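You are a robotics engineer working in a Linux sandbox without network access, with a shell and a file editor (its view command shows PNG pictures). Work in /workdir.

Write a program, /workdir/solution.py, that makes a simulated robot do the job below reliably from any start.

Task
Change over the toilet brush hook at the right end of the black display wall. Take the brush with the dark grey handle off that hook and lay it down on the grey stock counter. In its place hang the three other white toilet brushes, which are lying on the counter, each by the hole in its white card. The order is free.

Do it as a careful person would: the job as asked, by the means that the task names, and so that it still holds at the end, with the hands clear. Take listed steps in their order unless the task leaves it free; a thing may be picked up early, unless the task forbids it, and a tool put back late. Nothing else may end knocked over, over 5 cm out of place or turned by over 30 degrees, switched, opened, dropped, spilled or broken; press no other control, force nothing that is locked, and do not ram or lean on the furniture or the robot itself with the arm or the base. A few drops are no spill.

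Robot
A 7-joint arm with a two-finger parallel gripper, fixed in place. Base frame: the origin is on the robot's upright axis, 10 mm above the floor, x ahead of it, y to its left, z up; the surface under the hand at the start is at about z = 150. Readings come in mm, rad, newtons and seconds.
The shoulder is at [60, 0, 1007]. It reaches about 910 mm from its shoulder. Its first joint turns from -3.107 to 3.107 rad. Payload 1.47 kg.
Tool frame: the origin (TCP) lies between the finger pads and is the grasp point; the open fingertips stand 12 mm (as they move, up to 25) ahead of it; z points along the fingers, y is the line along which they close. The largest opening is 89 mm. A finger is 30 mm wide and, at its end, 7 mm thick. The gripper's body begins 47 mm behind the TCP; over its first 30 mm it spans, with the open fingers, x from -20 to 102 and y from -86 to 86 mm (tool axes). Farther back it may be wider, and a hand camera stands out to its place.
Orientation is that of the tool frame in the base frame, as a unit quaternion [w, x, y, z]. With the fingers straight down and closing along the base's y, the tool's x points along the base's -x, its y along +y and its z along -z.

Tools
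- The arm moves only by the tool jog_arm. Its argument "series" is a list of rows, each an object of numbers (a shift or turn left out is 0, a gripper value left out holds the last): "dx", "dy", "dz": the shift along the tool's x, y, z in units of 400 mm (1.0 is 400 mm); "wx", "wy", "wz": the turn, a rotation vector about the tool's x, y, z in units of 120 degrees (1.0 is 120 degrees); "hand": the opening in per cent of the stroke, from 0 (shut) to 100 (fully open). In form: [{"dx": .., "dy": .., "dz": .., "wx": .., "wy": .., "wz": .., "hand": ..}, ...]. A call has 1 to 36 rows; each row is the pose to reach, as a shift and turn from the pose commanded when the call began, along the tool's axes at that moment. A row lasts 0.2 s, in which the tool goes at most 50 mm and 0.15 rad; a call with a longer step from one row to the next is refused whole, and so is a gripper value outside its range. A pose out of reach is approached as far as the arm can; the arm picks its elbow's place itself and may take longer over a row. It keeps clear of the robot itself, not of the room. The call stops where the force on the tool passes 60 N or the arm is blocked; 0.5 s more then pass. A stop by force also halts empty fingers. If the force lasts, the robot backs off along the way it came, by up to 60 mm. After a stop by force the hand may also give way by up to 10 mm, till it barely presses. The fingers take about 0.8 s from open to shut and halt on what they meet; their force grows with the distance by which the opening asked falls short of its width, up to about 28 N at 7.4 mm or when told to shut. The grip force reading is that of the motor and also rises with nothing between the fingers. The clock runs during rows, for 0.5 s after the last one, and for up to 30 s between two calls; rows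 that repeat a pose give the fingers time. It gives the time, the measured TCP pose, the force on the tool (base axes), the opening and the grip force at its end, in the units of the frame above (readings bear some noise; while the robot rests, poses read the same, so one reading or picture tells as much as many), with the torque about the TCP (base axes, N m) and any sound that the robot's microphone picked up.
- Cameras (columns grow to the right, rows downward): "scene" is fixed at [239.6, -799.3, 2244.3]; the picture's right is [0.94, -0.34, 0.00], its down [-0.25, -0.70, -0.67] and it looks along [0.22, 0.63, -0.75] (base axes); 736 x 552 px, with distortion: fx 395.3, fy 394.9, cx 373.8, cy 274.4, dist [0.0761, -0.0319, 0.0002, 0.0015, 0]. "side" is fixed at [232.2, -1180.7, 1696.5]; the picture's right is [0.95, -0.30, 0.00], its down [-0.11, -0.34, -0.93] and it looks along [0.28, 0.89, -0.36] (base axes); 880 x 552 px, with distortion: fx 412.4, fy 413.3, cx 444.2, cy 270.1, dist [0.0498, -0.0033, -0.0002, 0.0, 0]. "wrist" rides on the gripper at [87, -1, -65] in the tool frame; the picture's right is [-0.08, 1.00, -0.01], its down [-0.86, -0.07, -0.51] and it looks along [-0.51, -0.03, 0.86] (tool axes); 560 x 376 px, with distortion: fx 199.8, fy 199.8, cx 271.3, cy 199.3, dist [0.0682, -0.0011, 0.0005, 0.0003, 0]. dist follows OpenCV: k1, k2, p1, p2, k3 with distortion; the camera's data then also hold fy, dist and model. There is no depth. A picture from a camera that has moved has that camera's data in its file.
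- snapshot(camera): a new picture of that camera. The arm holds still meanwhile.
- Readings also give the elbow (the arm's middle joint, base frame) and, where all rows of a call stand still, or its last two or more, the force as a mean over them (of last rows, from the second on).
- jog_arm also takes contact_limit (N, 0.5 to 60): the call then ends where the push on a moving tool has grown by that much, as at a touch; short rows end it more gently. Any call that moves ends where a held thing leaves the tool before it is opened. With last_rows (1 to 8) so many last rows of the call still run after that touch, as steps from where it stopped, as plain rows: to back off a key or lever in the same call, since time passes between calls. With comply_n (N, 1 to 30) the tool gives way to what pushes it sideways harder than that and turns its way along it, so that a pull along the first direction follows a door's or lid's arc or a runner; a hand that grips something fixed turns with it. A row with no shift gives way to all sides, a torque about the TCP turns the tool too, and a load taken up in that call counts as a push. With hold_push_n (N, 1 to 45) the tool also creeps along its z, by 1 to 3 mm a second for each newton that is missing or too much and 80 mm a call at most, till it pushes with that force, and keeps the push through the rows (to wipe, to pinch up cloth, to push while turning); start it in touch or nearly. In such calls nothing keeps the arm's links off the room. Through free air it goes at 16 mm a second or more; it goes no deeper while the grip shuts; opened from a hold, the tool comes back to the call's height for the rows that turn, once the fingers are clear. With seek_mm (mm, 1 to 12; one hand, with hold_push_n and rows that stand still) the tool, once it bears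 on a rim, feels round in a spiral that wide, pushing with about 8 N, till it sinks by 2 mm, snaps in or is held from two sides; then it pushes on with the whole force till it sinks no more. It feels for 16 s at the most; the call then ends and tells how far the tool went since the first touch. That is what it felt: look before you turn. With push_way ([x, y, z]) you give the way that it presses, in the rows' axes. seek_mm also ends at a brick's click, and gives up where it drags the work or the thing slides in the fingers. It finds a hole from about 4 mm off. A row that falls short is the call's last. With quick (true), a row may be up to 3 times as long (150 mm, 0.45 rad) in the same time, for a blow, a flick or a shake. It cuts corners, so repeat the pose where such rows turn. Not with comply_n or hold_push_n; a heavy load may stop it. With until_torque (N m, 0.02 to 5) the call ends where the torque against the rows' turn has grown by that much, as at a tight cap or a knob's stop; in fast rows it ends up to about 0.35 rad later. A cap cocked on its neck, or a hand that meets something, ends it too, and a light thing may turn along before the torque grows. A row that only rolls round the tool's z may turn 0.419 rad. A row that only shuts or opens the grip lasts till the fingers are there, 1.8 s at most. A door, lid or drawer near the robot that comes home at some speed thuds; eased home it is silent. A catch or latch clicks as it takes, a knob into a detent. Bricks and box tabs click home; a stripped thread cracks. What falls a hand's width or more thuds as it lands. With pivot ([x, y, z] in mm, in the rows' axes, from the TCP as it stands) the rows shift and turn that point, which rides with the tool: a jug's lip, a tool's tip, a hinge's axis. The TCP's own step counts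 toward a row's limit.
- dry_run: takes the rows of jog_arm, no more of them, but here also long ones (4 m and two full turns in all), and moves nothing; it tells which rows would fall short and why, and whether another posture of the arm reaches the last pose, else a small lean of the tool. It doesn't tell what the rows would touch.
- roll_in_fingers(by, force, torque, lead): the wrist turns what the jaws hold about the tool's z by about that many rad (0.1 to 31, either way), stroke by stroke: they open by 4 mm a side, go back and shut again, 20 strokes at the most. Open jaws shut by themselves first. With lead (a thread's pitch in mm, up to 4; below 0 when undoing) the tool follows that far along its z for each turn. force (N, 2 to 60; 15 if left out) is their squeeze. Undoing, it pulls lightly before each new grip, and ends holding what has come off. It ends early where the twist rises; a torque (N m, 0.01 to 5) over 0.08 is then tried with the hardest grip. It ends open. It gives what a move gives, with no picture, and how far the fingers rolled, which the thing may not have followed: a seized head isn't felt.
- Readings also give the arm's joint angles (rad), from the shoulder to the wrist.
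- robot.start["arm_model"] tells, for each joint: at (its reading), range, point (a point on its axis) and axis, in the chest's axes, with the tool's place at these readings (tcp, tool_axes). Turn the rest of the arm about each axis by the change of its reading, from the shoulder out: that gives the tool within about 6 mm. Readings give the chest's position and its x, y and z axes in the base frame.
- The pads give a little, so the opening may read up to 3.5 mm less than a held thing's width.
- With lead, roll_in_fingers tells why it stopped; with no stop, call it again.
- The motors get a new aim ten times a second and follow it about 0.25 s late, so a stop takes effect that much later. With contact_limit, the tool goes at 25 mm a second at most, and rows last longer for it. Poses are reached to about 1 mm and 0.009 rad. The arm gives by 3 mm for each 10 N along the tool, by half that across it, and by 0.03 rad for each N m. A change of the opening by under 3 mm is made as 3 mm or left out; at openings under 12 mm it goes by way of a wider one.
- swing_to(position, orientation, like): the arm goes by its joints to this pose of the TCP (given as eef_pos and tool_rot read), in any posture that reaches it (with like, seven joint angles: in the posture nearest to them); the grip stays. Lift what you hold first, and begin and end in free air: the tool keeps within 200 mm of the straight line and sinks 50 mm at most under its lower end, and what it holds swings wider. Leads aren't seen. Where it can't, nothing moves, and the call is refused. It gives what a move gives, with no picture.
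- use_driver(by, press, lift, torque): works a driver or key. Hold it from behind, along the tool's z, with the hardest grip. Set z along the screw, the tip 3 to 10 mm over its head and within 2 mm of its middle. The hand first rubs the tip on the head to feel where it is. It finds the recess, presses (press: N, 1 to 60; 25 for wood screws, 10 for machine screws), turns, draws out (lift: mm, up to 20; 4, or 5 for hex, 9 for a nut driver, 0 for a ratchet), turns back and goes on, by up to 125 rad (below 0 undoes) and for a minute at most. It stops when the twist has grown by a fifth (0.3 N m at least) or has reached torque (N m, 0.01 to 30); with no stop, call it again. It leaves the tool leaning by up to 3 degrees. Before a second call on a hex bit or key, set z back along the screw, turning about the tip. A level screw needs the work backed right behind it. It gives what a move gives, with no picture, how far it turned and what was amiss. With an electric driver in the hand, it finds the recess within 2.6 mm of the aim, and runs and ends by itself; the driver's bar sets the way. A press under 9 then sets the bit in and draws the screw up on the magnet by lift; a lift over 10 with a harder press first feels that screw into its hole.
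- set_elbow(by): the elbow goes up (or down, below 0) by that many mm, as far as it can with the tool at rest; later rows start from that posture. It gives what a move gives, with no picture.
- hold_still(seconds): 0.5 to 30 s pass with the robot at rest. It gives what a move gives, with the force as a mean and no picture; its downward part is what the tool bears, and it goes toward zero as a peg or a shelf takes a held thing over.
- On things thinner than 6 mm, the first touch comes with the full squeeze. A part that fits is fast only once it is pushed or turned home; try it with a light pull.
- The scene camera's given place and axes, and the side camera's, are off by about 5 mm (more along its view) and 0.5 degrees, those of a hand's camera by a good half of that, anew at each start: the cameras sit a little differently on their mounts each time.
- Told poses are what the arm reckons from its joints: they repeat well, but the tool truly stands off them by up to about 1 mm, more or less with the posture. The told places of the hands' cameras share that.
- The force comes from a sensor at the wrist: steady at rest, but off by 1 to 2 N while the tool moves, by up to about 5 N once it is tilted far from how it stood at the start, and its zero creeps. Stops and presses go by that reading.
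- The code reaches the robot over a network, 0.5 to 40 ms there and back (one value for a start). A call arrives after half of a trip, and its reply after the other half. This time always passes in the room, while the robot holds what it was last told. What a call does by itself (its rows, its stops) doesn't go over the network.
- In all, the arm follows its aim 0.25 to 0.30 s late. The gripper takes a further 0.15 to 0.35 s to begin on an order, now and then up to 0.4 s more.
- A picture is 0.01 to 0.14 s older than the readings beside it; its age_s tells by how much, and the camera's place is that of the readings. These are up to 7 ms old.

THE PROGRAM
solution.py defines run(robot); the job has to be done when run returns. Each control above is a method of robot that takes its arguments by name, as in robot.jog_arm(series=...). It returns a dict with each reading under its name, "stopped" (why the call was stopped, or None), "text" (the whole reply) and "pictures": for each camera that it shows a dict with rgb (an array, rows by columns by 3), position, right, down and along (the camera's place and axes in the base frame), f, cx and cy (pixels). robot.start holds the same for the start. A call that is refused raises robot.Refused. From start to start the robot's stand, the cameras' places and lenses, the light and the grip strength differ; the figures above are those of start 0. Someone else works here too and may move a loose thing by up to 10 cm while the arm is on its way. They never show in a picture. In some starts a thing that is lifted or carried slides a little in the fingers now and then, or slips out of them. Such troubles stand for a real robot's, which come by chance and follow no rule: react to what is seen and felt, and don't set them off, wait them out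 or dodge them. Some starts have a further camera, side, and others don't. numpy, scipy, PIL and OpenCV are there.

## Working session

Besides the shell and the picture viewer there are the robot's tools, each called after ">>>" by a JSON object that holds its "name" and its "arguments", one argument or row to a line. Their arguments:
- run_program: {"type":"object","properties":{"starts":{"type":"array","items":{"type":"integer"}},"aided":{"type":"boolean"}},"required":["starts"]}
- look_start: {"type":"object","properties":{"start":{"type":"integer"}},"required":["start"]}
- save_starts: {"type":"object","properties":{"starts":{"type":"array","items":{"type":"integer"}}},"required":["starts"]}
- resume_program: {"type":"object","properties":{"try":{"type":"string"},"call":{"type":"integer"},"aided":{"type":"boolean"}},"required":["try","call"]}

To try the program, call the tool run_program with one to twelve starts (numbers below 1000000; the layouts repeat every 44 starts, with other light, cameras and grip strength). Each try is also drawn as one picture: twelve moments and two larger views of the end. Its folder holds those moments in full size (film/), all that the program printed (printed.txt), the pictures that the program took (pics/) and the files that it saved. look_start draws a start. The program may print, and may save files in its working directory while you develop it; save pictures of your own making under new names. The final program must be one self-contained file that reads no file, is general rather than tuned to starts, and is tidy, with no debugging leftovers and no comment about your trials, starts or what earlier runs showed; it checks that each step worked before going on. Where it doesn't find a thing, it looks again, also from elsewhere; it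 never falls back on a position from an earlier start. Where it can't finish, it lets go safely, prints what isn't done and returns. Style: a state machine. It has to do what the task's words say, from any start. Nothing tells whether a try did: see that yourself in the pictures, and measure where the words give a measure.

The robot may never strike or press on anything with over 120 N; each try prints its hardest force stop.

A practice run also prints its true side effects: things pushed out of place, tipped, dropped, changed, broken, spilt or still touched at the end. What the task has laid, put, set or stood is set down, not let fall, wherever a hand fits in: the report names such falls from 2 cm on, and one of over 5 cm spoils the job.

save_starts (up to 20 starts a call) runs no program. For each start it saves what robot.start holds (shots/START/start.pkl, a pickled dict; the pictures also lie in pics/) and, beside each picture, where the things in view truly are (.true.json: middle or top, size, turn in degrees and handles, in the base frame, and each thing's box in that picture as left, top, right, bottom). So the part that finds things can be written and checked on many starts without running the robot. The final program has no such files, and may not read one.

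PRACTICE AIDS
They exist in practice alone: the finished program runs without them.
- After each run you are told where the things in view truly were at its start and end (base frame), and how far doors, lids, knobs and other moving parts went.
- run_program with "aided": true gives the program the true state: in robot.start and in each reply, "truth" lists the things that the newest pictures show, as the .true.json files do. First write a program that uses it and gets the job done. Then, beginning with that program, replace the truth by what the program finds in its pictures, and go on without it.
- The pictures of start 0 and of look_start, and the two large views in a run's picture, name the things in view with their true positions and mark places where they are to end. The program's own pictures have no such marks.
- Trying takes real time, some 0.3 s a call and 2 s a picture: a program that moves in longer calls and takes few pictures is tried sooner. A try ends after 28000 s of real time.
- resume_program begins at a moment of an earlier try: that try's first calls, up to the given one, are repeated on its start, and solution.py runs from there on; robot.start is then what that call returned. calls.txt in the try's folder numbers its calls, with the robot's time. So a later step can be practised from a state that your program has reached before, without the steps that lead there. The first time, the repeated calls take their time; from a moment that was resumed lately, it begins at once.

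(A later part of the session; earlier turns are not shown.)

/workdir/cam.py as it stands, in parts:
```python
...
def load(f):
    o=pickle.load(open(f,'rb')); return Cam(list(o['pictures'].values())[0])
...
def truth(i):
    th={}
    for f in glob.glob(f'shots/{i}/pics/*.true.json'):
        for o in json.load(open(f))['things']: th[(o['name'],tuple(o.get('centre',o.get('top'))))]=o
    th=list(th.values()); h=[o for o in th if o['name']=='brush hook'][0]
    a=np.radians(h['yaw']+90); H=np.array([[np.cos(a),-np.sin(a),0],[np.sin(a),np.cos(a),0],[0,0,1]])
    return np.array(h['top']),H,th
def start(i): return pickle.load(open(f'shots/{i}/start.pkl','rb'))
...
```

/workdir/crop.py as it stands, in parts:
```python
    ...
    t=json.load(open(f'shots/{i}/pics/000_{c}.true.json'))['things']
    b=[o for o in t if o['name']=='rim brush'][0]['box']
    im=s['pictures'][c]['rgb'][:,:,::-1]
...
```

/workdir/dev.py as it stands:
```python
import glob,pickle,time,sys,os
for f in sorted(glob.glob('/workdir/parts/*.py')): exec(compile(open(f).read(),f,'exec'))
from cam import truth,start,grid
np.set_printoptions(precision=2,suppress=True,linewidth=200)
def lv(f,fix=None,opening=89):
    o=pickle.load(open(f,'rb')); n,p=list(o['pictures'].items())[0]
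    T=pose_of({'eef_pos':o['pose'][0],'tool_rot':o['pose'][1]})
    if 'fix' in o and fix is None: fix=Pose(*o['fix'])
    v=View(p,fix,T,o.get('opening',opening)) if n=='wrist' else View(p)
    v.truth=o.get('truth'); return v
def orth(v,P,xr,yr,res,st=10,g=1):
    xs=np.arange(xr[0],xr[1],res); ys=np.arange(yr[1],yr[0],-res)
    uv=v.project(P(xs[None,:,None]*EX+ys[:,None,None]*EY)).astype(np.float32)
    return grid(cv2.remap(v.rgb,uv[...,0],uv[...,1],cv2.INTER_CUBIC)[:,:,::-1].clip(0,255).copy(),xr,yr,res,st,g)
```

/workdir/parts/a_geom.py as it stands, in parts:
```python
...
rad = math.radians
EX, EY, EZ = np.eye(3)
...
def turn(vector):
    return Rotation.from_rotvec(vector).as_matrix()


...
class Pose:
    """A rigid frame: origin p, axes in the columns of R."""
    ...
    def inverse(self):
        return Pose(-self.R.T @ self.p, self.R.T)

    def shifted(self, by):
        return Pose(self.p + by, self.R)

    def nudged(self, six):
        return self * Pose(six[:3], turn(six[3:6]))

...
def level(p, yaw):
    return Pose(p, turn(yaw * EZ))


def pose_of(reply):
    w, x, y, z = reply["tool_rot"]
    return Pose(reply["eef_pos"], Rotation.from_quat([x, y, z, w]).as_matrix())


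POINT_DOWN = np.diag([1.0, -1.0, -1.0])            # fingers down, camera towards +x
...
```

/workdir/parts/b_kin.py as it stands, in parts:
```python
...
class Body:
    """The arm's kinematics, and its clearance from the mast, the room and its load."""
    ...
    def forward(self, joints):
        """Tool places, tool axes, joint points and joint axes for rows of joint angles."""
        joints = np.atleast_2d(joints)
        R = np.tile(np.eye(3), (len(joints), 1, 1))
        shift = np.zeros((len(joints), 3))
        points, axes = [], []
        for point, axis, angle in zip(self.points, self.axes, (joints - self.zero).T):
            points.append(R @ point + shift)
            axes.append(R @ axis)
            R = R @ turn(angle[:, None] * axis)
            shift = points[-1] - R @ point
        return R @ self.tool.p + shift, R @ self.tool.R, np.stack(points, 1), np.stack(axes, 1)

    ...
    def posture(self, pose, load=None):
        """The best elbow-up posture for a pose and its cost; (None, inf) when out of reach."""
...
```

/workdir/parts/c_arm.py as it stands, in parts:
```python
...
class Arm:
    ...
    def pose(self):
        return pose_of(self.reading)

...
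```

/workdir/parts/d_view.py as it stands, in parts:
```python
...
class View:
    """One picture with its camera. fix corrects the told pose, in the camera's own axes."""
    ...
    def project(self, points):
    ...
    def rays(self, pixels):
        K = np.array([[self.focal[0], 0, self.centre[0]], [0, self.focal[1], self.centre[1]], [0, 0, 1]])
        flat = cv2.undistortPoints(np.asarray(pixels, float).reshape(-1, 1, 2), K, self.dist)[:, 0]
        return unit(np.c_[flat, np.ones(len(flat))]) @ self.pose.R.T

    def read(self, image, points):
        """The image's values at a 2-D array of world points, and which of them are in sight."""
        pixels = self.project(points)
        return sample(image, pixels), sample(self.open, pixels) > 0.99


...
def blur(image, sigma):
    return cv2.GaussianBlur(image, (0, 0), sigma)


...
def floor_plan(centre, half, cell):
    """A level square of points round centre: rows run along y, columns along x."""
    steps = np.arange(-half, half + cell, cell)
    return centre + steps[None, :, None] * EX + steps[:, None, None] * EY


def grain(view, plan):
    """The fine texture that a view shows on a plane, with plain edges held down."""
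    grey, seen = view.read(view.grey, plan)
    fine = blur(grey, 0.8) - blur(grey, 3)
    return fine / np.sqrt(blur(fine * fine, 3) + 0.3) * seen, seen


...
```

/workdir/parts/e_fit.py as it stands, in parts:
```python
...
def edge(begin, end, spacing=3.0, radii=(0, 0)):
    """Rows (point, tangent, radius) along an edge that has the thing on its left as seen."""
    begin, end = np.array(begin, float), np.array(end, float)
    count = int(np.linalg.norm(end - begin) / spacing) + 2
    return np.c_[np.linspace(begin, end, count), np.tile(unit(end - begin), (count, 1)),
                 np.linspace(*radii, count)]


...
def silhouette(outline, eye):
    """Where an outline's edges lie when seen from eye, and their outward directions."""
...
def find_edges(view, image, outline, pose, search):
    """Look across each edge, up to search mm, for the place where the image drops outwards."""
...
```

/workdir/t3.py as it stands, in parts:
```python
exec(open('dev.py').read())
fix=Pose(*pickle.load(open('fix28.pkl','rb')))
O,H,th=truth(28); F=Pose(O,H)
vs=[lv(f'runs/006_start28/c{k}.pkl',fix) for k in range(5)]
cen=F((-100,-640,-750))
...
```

View /workdir/v/a.png

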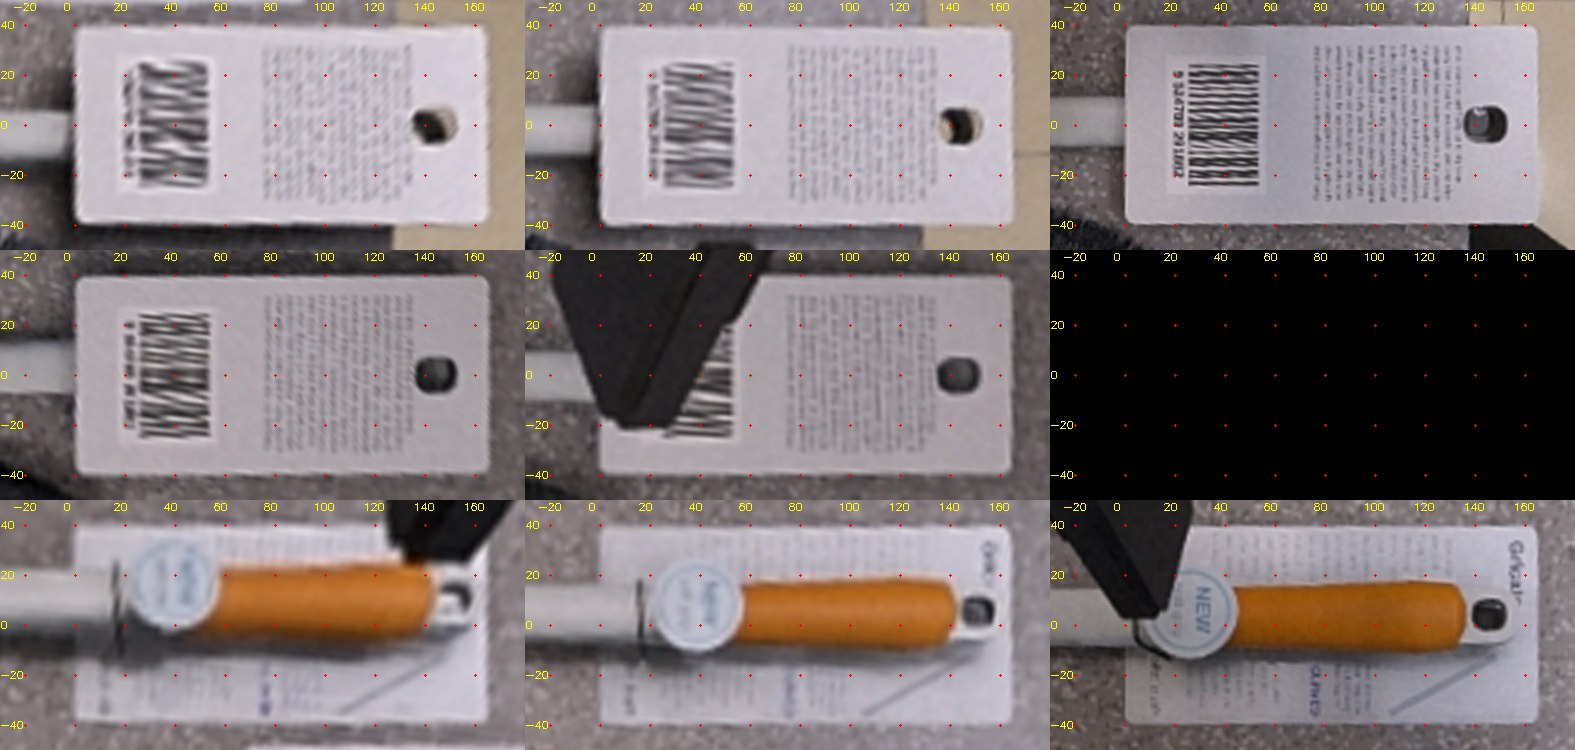

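```bash
cd /workdir; cat > t4.py <<'E'
exec(open('dev.py').read())
fix=Pose(*pickle.load(open('fix28.pkl','rb')))
O,H,th=truth(28); F=Pose(O,H)
vs=[lv(f'runs/006_start28/c{k}.pkl',fix) for k in range(5)]+[lv(f'runs/008_start28/p{k}.pkl',fix,50) for k in range(3)]
def model(m,face):
    L,w,z,yo,tz,r0,r1,hx,hl,hw=m[:10]; z=face*z; k=8
    Z=lambda x:z+face*tz*x/165
    yo=yo*face
    return np.concatenate([edge((k,yo-w,Z(k)),(L-k,yo-w,Z(L-k)),2.9999)[:49],edge((L,yo-30,Z(L)),(L,yo+30,Z(L)),3.1),edge((L-k,yo+w,Z(L-k)),(k,yo+w,Z(k)),2.9999)[:49],edge((0,yo+31,z),(0,yo+15,z)),edge((0,yo-15,z),(0,yo-31,z)),
      rod((-10,0,0),(-190,0,0),(r0,r1),4.1)])
def fitall(face,P0,vs):
    m=np.array([165,39.5,11,0,0,10.5,8.8,144,8,7,0.]); x=np.zeros(6)
    for it,search in enumerate((2,1.5,1,1)):
        P=P0.nudged(x); E=[find_edges(v,v.rgb.min(axis=2),model(m,face),P,search) for v in vs]
        def res(u):
            P=P0.nudged(u[:6]); o=model(u[6:],face); out=[]
            for v,e in zip(vs,E):
                pts,_=silhouette(o,P.inverse()(v.pose.p))
                out.append((((v.project(P(pts))-e[1])*e[2]).sum(1)+u[-1])*e[3])
            return np.r_[np.concatenate(out),(u[13:16]-m[7:10])]
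        r=optimize.least_squares(res,np.r_[x,m],loss='cauchy',f_scale=.3,diff_step=None); x,m=r.x[:6],r.x[6:]
    P=P0.nudged(x); print(face,m,(F.inverse()*P).p,np.degrees(Rotation.from_matrix((F.inverse()*P).R).as_euler('xyz')),np.median(np.abs(r.fun[r.fun!=0])))
    return P,m
PB,m=fitall(1,F*level((-241.27,-627.69,-739.63),rad(-179.85)),vs)
PA,_=fitall(1,F*level((22.86,-558.78,-739.68),0)*Pose(R=turn(rad(-1.4)*EX)),vs)
vc=vs+[lv(f'runs/009_start28/c{k}.pkl',fix,20) for k in range(8)]
PC,mc=fitall(-1,F*level((-181.15,-729.78,-737.59),rad(179.93))*Pose(R=turn(rad(1.6)*EX)),vc)
cv2.imwrite('v/a.png',np.vstack([np.hstack([orth(vs[4],PB*Pose((0,0,z)),(120,170),(-20,20),0.1,5,.8) for z in (m[2]+m[4]*.87,4,-4)]),np.hstack([orth(v,PC*Pose((0,0,4)),(120,170),(-20,20),0.1,5,.8) for v in (vs[4],vs[2],vs[5])])]))
E
python3 t4.py
```

```text
1 [166.22  39.83  11.69  -0.31  -0.27  10.2    8.56 144.     8.     7.    -0.08] [-240.36 -627.57 -739.4 ] [  -1.31    0.28 -179.88] 0.14408378987421663
1 [164.2   37.91  10.98   0.03  -2.19   8.09   6.02 144.     8.     7.     0.99] [  24.15 -558.84 -738.86] [-2.58  0.92 -0.07] 0.0673160944003322
-1 [166.11  39.85   8.43   0.9   -1.53  10.43   8.63 144.     8.     7.    -0.04] [-180.45 -730.98 -740.81] [   0.88    0.29 -179.85] 0.15879166533851893
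```

View /workdir/v/a.png

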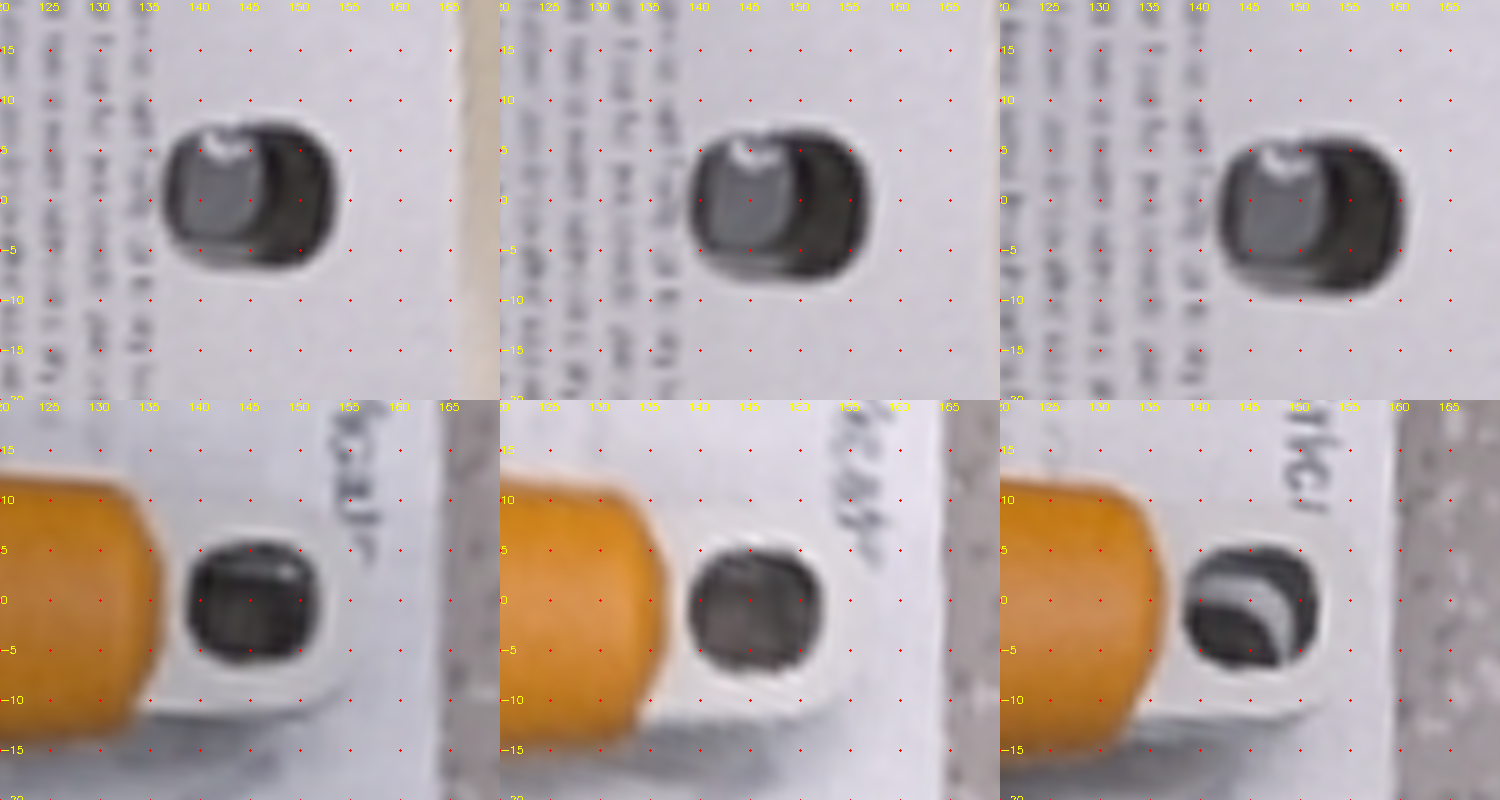

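```bash
cd /workdir; cat > t5.py <<'E'
exec(open('dev.py').read())
fix=Pose(*pickle.load(open('fix28.pkl','rb')))
O,H,th=truth(28); F=Pose(O,H)
vs=[lv(f'runs/008_start28/k{k}.pkl',fix) for k in (0,2,3)]
P=F*Pose((0,0,0),np.array([[1,0,0],[0,0,1],[0,-1,0]]).T)
rows=[]
for v in vs:
    a=orth(v,P,(-170,-80),(-20,25),0.15,5,.6)
    g=v.rgb[...,1]-v.rgb[...,2]; v.rgb=np.dstack([g*2+30]*3)
    rows.append(np.hstack([a,orth(v,P,(-170,-80),(-20,25),0.15,5)]))
cv2.imwrite('v/a.png',np.vstack(rows))
E
python3 t5.py
```

```text
(no output)
```

View /workdir/v/a.png

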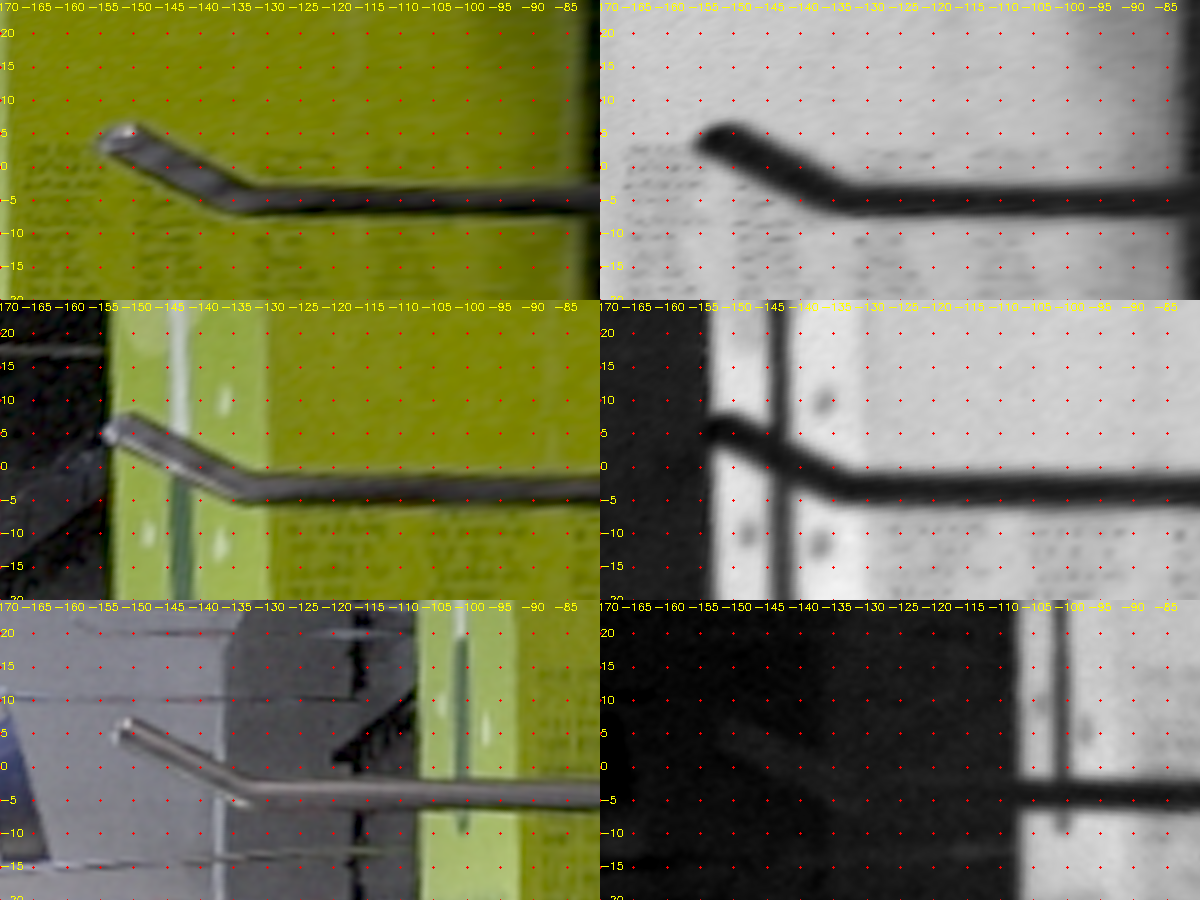

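```bash
cd /workdir; cat > t6.py <<'E'
exec(open('dev.py').read())
ims=[]
for i in range(44):
    O,H,th=truth(i); s=start(i); b=Body(s); F=Pose(O,H); T=F.inverse()*pose_of(s)
    rim=[o for o in th if o['name']=='rim brush'][0]
    print(i,round(math.degrees(-F.yaw)),T.p.round(),np.round(s['eef_pos']),np.round(s['joint angles'],1),F.inverse()(rim['centre']).round())
    if i%3==0:
        v=View(s['pictures']['scene']); c=v.project(F((-150,0,-150))).astype(int)
        im=np.pad(v.rgb,((100,100),(100,100),(0,0)))[c[1]+10:c[1]+190,c[0]+20:c[0]+180,::-1]
        im=cv2.resize(255*(im/255)**.7,None,fx=2,fy=2,interpolation=cv2.INTER_CUBIC).clip(0,255).astype(np.uint8); cv2.putText(im,str(i),(5,15),0,.5,(0,255,255)); ims.append(im)
cv2.imwrite('v/a.png',np.vstack([np.hstack(ims[k:k+5]) for k in (0,5,10)]))
E
python3 t6.py
```

```text
0 4 [-205. -127. -421.] [ 426.   78. 1229.] [ 1.8 -0.6 -0.9  1.4 -0.5  2.  -2.4] [-109.  -17. -203.]
1 3 [-278. -345. -422.] [ 326.  -20. 1230.] [ 1.5 -0.9 -0.6  1.7 -0.6  2.2 -2.4] [-109.  -17. -203.]
2 -2 [-291. -344. -438.] [ 327.   -3. 1229.] [ 1.3 -0.8 -0.6  1.7 -0.5  2.1 -2.5] [-109.  -17. -203.]
3 40 [-429. -107. -428.] [ 312.   90. 1230.] [ 0.9 -0.6 -0.3  1.7 -0.2  1.9 -2.5] [-109.  -17. -203.]
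4 -6 [-201. -175. -434.] [ 314.   81. 1230.] [ 1.3 -0.7 -0.5  1.7 -0.3  2.  -2.4] [-109.  -17. -203.]
5 49 [-446.  -29. -421.] [ 327.    2. 1229.] [ 0.9 -0.7 -0.5  1.7 -0.3  2.  -2.7] [-109.  -16. -203.]
6 -49 [-381. -467. -429.] [ 324.   42. 1230.] [ 0.9 -0.6 -0.4  1.7 -0.2  2.  -2.7] [-109.  -16. -203.]
7 6 [-218. -144. -433.] [ 420.  102. 1229.] [ 1.4 -0.4 -0.8  1.5 -0.3  1.9 -2.6] [-109.  -15. -203.]
8 -3 [-284. -360. -435.] [ 327.   17. 1230.] [ 1.4 -0.8 -0.6  1.7 -0.4  2.1 -2.4] [-109.  -17. -203.]
9 48 [-364.  -52. -422.] [ 327.   16. 1229.] [ 1.  -0.7 -0.5  1.7 -0.3  2.  -2.6] [-109.  -16. -203.]
10 7 [-232. -155. -438.] [ 326.   25. 1230.] [ 1.4 -0.8 -0.6  1.7 -0.4  2.1 -2.4] [-109.  -16. -203.]
11 5 [-163. -131. -434.] [ 429.   61. 1229.] [ 1.8 -0.6 -0.9  1.4 -0.6  2.  -2.4] [-109.  -17. -203.]
12 50 [-428.  -71. -428.] [ 326.   26. 1229.] [ 1.  -0.7 -0.5  1.7 -0.3  2.  -2.6] [-109.  -17. -204.]
13 47 [-357.  -53. -436.] [ 326.   21. 1230.] [ 1.  -0.7 -0.5  1.7 -0.3  2.  -2.6] [-108.  -17. -203.]
14 42 [-358.  -30. -425.] [ 326.   25. 1230.] [ 1.  -0.7 -0.5  1.7 -0.3  2.  -2.6] [-108.  -18. -203.]
15 38 [-354.  -51. -436.] [ 321.   56. 1229.] [ 1.  -0.6 -0.4  1.7 -0.3  2.  -2.6] [-109.  -17. -203.]
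16 5 [-279. -117. -422.] [ 425.   81. 1229.] [ 1.8 -0.6 -0.9  1.4 -0.5  2.  -2.4] [-109.  -16. -203.]
17 44 [-347.  -47. -426.] [ 326.   28. 1229.] [ 1.  -0.7 -0.5  1.7 -0.3  2.  -2.6] [-109.  -17. -203.]
18 42 [-449.  -69. -423.] [ 321.   56. 1229.] [ 0.9 -0.6 -0.4  1.7 -0.2  2.  -2.6] [-109.  -17. -203.]
19 40 [-402.  -33. -433.] [ 324.   40. 1229.] [ 0.9 -0.6 -0.4  1.7 -0.2  2.  -2.7] [-109.  -16. -203.]
20 -2 [-302. -335. -428.] [ 326.  -14. 1229.] [ 1.6 -0.9 -0.6  1.7 -0.6  2.2 -2.3] [-110.  -16. -203.]
21 3 [ -95. -153. -438.] [ 425.   83. 1228.] [ 1.8 -0.6 -0.9  1.4 -0.5  2.  -2.4] [-108.  -17. -204.]
22 38 [-438.  -32. -438.] [ 322.   51. 1229.] [ 0.9 -0.6 -0.4  1.7 -0.2  2.  -2.6] [-109.  -17. -203.]
23 -2 [-306. -169. -421.] [ 312.   88. 1230.] [ 1.3 -0.7 -0.5  1.7 -0.3  2.  -2.4] [-109.  -17. -203.]
24 3 [-134. -134. -434.] [ 429.   58. 1230.] [ 1.8 -0.6 -0.9  1.4 -0.6  2.  -2.4] [-109.  -16. -203.]
25 5 [-171. -342. -439.] [ 430.  -55. 1229.] [ 1.7 -0.8 -0.9  1.4 -0.7  2.1 -2.6] [-109.  -15. -203.]
26 49 [-457.  -48. -434.] [ 327.   16. 1230.] [ 1.  -0.7 -0.5  1.7 -0.3  2.  -2.6] [-109.  -16. -203.]
27 46 [-464.  -72. -423.] [ 323.   44. 1230.] [ 0.9 -0.6 -0.4  1.7 -0.2  2.  -2.7] [-109.  -16. -203.]
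28 0 [-278. -347. -432.] [ 327.   -6. 1229.] [ 1.3 -0.8 -0.6  1.7 -0.5  2.1 -2.5] [-109.  -16. -203.]
29 45 [-444.  -51. -435.] [ 325.   34. 1229.] [ 0.9 -0.6 -0.4  1.7 -0.2  2.  -2.7] [-108.  -18. -203.]
30 39 [-421.  -80. -426.] [ 316.   76. 1230.] [ 0.9 -0.6 -0.3  1.7 -0.2  2.  -2.6] [-109.  -16. -204.]
31 -40 [-374. -475. -429.] [ 327.   18. 1229.] [ 1.  -0.7 -0.5  1.7 -0.3  2.  -2.6] [-109.  -17. -203.]
32 48 [-436.  -24. -422.] [ 328.    4. 1229.] [ 1.  -0.7 -0.5  1.7 -0.3  2.  -2.7] [-110.  -16. -204.]
33 6 [-330. -195. -423.] [ 315.   79. 1230.] [ 1.3 -0.7 -0.5  1.7 -0.3  2.  -2.4] [-109.  -17. -203.]
34 7 [-315. -206. -438.] [ 312.   87. 1230.] [ 1.3 -0.7 -0.5  1.7 -0.3  2.  -2.4] [-109.  -17. -203.]
35 47 [-432.  -46. -424.] [ 326.   22. 1230.] [ 1.  -0.7 -0.5  1.7 -0.3  2.  -2.6] [-108.  -17. -203.]
36 41 [-419.  -44. -432.] [ 323.   43. 1229.] [ 0.9 -0.6 -0.4  1.7 -0.2  2.  -2.7] [-109.  -16. -203.]
37 -2 [-228. -332. -432.] [ 325.  -28. 1230.] [ 1.5 -0.9 -0.6  1.7 -0.6  2.2 -2.4] [-110.  -14. -203.]
38 -5 [-209. -180. -424.] [ 312.   87. 1230.] [ 1.3 -0.7 -0.5  1.7 -0.3  2.  -2.4] [-109.  -17. -204.]
39 0 [-181. -134. -432.] [ 421.   97. 1229.] [ 1.4 -0.4 -0.8  1.5 -0.3  1.9 -2.6] [-110.  -17. -203.]
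40 7 [-169. -139. -428.] [ 426.   79. 1229.] [ 1.8 -0.6 -0.9  1.4 -0.5  2.  -2.4] [-110.  -17. -203.]
41 -3 [-328. -324. -420.] [ 326.  -17. 1230.] [ 1.5 -0.9 -0.6  1.7 -0.6  2.2 -2.3] [-109.  -17. -203.]
42 -1 [-299. -163. -432.] [ 316.   76. 1230.] [ 1.3 -0.7 -0.5  1.7 -0.3  2.  -2.4] [-108.  -16. -204.]
43 -1 [-192. -326. -426.] [ 429.  -60. 1229.] [ 1.7 -0.8 -0.9  1.4 -0.7  2.2 -2.6] [-109.  -16. -203.]
```

View /workdir/v/a.png

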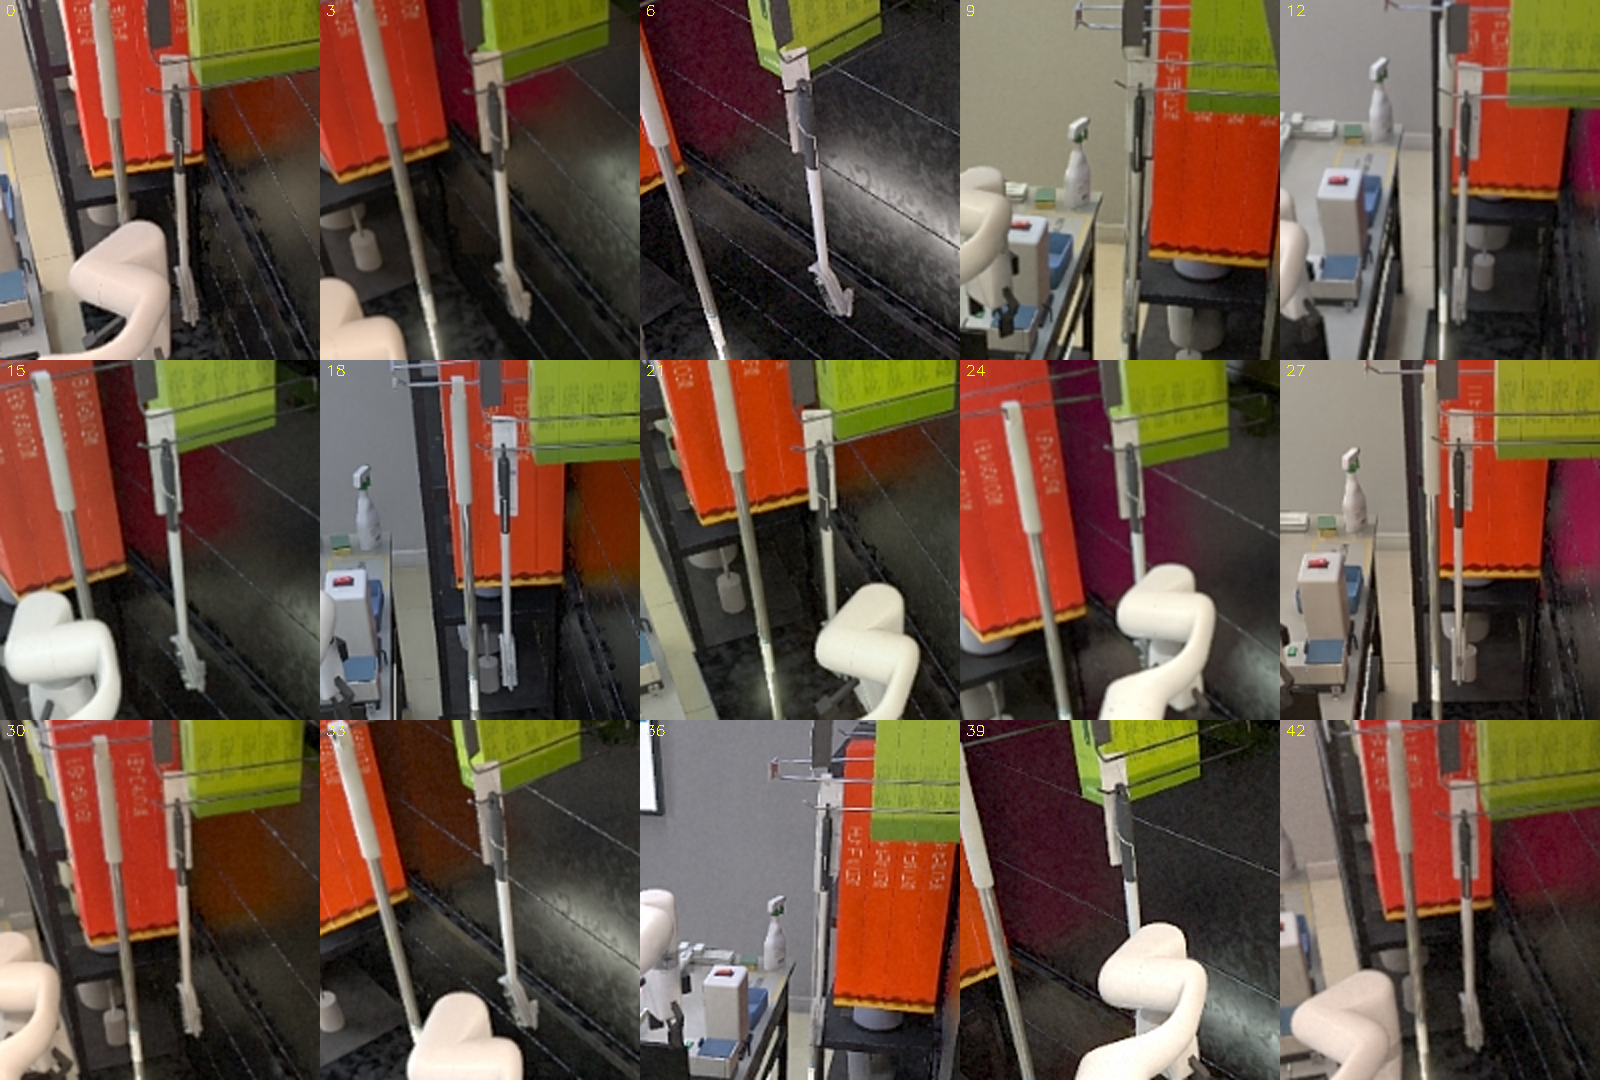

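```bash
cd /workdir; cat > t7.py <<'E'
exec(open('dev.py').read())
t0=time.time();n=0
for i in range(44):
    O,H,th=truth(i); s=start(i); b=Body(s); F=Pose(O,H)
    b.room=[(F,(100,-450,-2000),(500,2000,1000)),(F,(228,-2000,-2000),(500,2000,1000))]
    v=View(s['pictures']['wrist']); M=pose_of(s).inverse()*v.pose; top=pose_of(s).R.T@v.rays([[v.centre[0],3]])[0]
    bs=sorted([F.inverse()(o['centre']) for o in th if 'curved' in o['name']],key=lambda c:-c[1])
    out=f'{i:2d} cam {M.p.round()} top {math.degrees(math.atan2(top[0],top[2])):4.0f}'
    for c,yaw in zip(bs,(0,180,180)):
        P=F*level((c[0],c[1],-738.5),rad(yaw))*Pose((67.5-100,0,0)); out+=' |'
        for tilt in (0,10,20,30,40):
            a=rad(tilt); G=P*Pose(R=turn(-a*EY)@POINT_DOWN); h=2+24*math.cos(a)+15*math.sin(a)-11.5
            G=G.shifted(P.R@[-h*math.tan(a)*.6,0,h]); q,cost=b.posture(G); n+=1
            out+=f' {cost:3.0f}' if q is not None else '   -'
    print(out)
print((time.time()-t0)/n)
E
python3 t7.py
cat > t8.py <<'E'
exec(open('dev.py').read())
fix=Pose(*pickle.load(open('fix28.pkl','rb')))
O,H,th=truth(28); F=Pose(O,H)
vs=[lv(f'runs/006_start28/c{k}.pkl',fix) for k in range(4)]
plan=floor_plan(F((-100,-750,-750)),450,1.5)
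gs=[grain(v,plan)[0] for v in vs]
ag=np.max([blur(a*b,5)/np.sqrt(blur(a*a,5)*blur(b*b,5)+1e-2) for i,a in enumerate(gs) for b in gs[:i]],axis=0)
cv2.imwrite('v/a.png',np.hstack([vs[1].read(vs[1].grey,plan)[0],ag*255,(ag>.45)*255])[::-1])
E
python3 t8.py
```

```text
 0 cam [ 86.  -1. -65.] top   12 |   0   0   0   0   0 |   0   0   0   3   - |   3   -   -   -   -
 1 cam [ 88.  -5. -66.] top    5 |   0   0   0   0   0 |   0   0   0   0   0 |   0   0   1   -   -
 2 cam [ 92.   3. -66.] top    4 |   0   0   0   0   0 |   0   0   0   0   0 |   0   0   6   -   -
 3 cam [ 92.   1. -65.] top    9 |   0   0   0   0   0 |   0   0   0   0   1 |   0   0   6   -   -
 4 cam [ 85.   6. -68.] top   10 |   0   0   0   0   0 |   0   0   0   0   0 |   0   0   1   -   -
 5 cam [ 92.   3. -65.] top   12 |   0   0   0   0   0 |   0   5   -   -   - |   -   -   -   -   -
 6 cam [ 93.  -1. -66.] top   13 |   0   0   0   0   0 |   0   0   1   -   - |   0   1   -   -   -
 7 cam [ 94.  -4. -68.] top    5 |   0   0   0   0   0 |   0   0   0   0   4 |   0   3   -   -   -
 8 cam [ 90.   1. -64.] top    2 |   0   0   0   0   0 |   0   0   0   0   0 |   0   0   1   -   -
 9 cam [ 83.   4. -65.] top   10 |   0   0   0   0   0 |   0   0   0   0   1 |   0   1   -   -   -
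10 cam [ 90.   6. -63.] top    6 |   0   0   0   0   0 |   0   0   0   0   1 |   0   3   -   -   -
11 cam [ 91.  -6. -65.] top    3 |   0   0   0   0   0 |   0   0   0   0   3 |   0   6   -   -   -
12 cam [ 93.   1. -69.] top   14 |   0   0   0   0   0 |   0   0   0   0   - |   0   4   -   -   -
13 cam [ 86.   5. -67.] top   11 |   0   0   0   0   0 |   0   0   0   0   0 |   0   0   -   -   -
14 cam [ 83.  -3. -63.] top    7 |   0   0   0   0   0 |   0   0   0   0   - |   1   -   -   -   -
15 cam [ 85.  -5. -67.] top    3 |   0   0   0   0   0 |   0   0   0   0   0 |   0   1   -   -   -
16 cam [ 90.   1. -67.] top   11 |   0   0   0   0   0 |   0   0   -   -   - |   -   -   -   -   -
17 cam [ 86.   1. -64.] top    8 |   0   0   0   0   0 |   0   0   0   0   0 |   0   1   -   -   -
18 cam [ 93.   4. -66.] top   10 |   0   0   0   0   0 |   0   0   -   -   - |   0   -   -   -   -
19 cam [ 91.   4. -69.] top   12 |   0   0   0   0   0 |   0   0   0   5   - |   5   -   -   -   -
20 cam [ 90.   2. -68.] top    6 |   0   0   0   0   0 |   0   0   0   3   - |   0   0   2   -   -
21 cam [ 87.   1. -63.] top   15 |   0   0   0   0   0 |   0   0   0   0   0 |   0   0   0   4   -
22 cam [ 83.  -1. -64.] top    9 |   0   0   0   0   0 |   0   0   3   -   - |   -   -   -   -   -
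23 cam [ 86.  -0. -69.] top    7 |   0   0   0   0   0 |   0   0   0   0   - |   0   -   -   -   -
24 cam [ 84.  -3. -64.] top    8 |   0   0   0   0   0 |   0   0   0   0   1 |   0   3   -   -   -
25 cam [ 87.  -2. -68.] top   13 |   0   0   0   0   0 |   0   0   0   0   6 |   0   0   0   5   -
26 cam [ 89.   2. -66.] top    5 |   0   0   0   0   0 |   0   0   1   -   - |   -   -   -   -   -
27 cam [ 87.  -3. -67.] top   15 |   0   0   0   0   0 |   0   0   0   -   - |   2   -   -   -   -
28 cam [ 84.  -4. -67.] top    8 |   0   0   0   0   0 |   0   0   0   0   0 |   0   0   1   -   -
29 cam [ 90.  -2. -64.] top   13 |   0   0   0   0   0 |   0   0   1   -   - |   -   -   -   -   -
30 cam [ 94.   0. -67.] top    5 |   0   0   0   0   0 |   0   0   0   0   3 |   0   2   -   -   -
31 cam [ 91.   3. -68.] top    6 |   0   0   0   0   0 |   0   0   0   0   2 |   0   0   4   -   -
32 cam [ 88.   2. -65.] top    7 |   0   0   0   0   0 |   0   0   4   -   - |   -   -   -   -   -
33 cam [ 91.   5. -63.] top    9 |   0   0   0   0   0 |   0   0   0   -   - |   0   0   -   -   -
34 cam [ 86.  -2. -63.] top    3 |   0   0   0   0   0 |   0   0   0   0   0 |   0   0   -   -   -
35 cam [ 93.   4. -67.] top   13 |   0   0   0   0   0 |   0   0   0   6   - |   4   -   -   -   -
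36 cam [ 89.  -3. -68.] top    1 |   0   0   0   0   0 |   0   0   0   -   - |   4   -   -   -   -
37 cam [ 88.  -4. -64.] top    6 |   0   0   0   0   0 |   0   0   0   0   0 |   0   0   0   0   5
38 cam [ 86.   1. -69.] top    4 |   0   0   0   0   0 |   0   0   0   0   0 |   0   0   1   -   -
39 cam [ 85.   5. -67.] top    9 |   0   0   0   0   0 |   0   0   0   0   6 |   0   -   -   -   -
40 cam [ 83.  -5. -65.] top   10 |   0   0   0   0   0 |   0   0   0   0   0 |   0   0   1   -   -
41 cam [ 86.  -6. -66.] top    7 |   0   0   0   0   0 |   0   0   0   1   - |   0   -   -   -   -
42 cam [ 91.   4. -68.] top    8 |   0   0   0   0   0 |   0   0   2   -   - |   0   5   -   -   -
43 cam [ 89.  -3. -65.] top    8 |   0   0   0   0   0 |   0   0   0   0   5 |   0   5   -   -   -
0.007368001793370102[ WARN:0@0.516] global loadsave.cpp:1063 imwrite_ Unsupported depth image for selected encoder is fallbacked to CV_8U.
```

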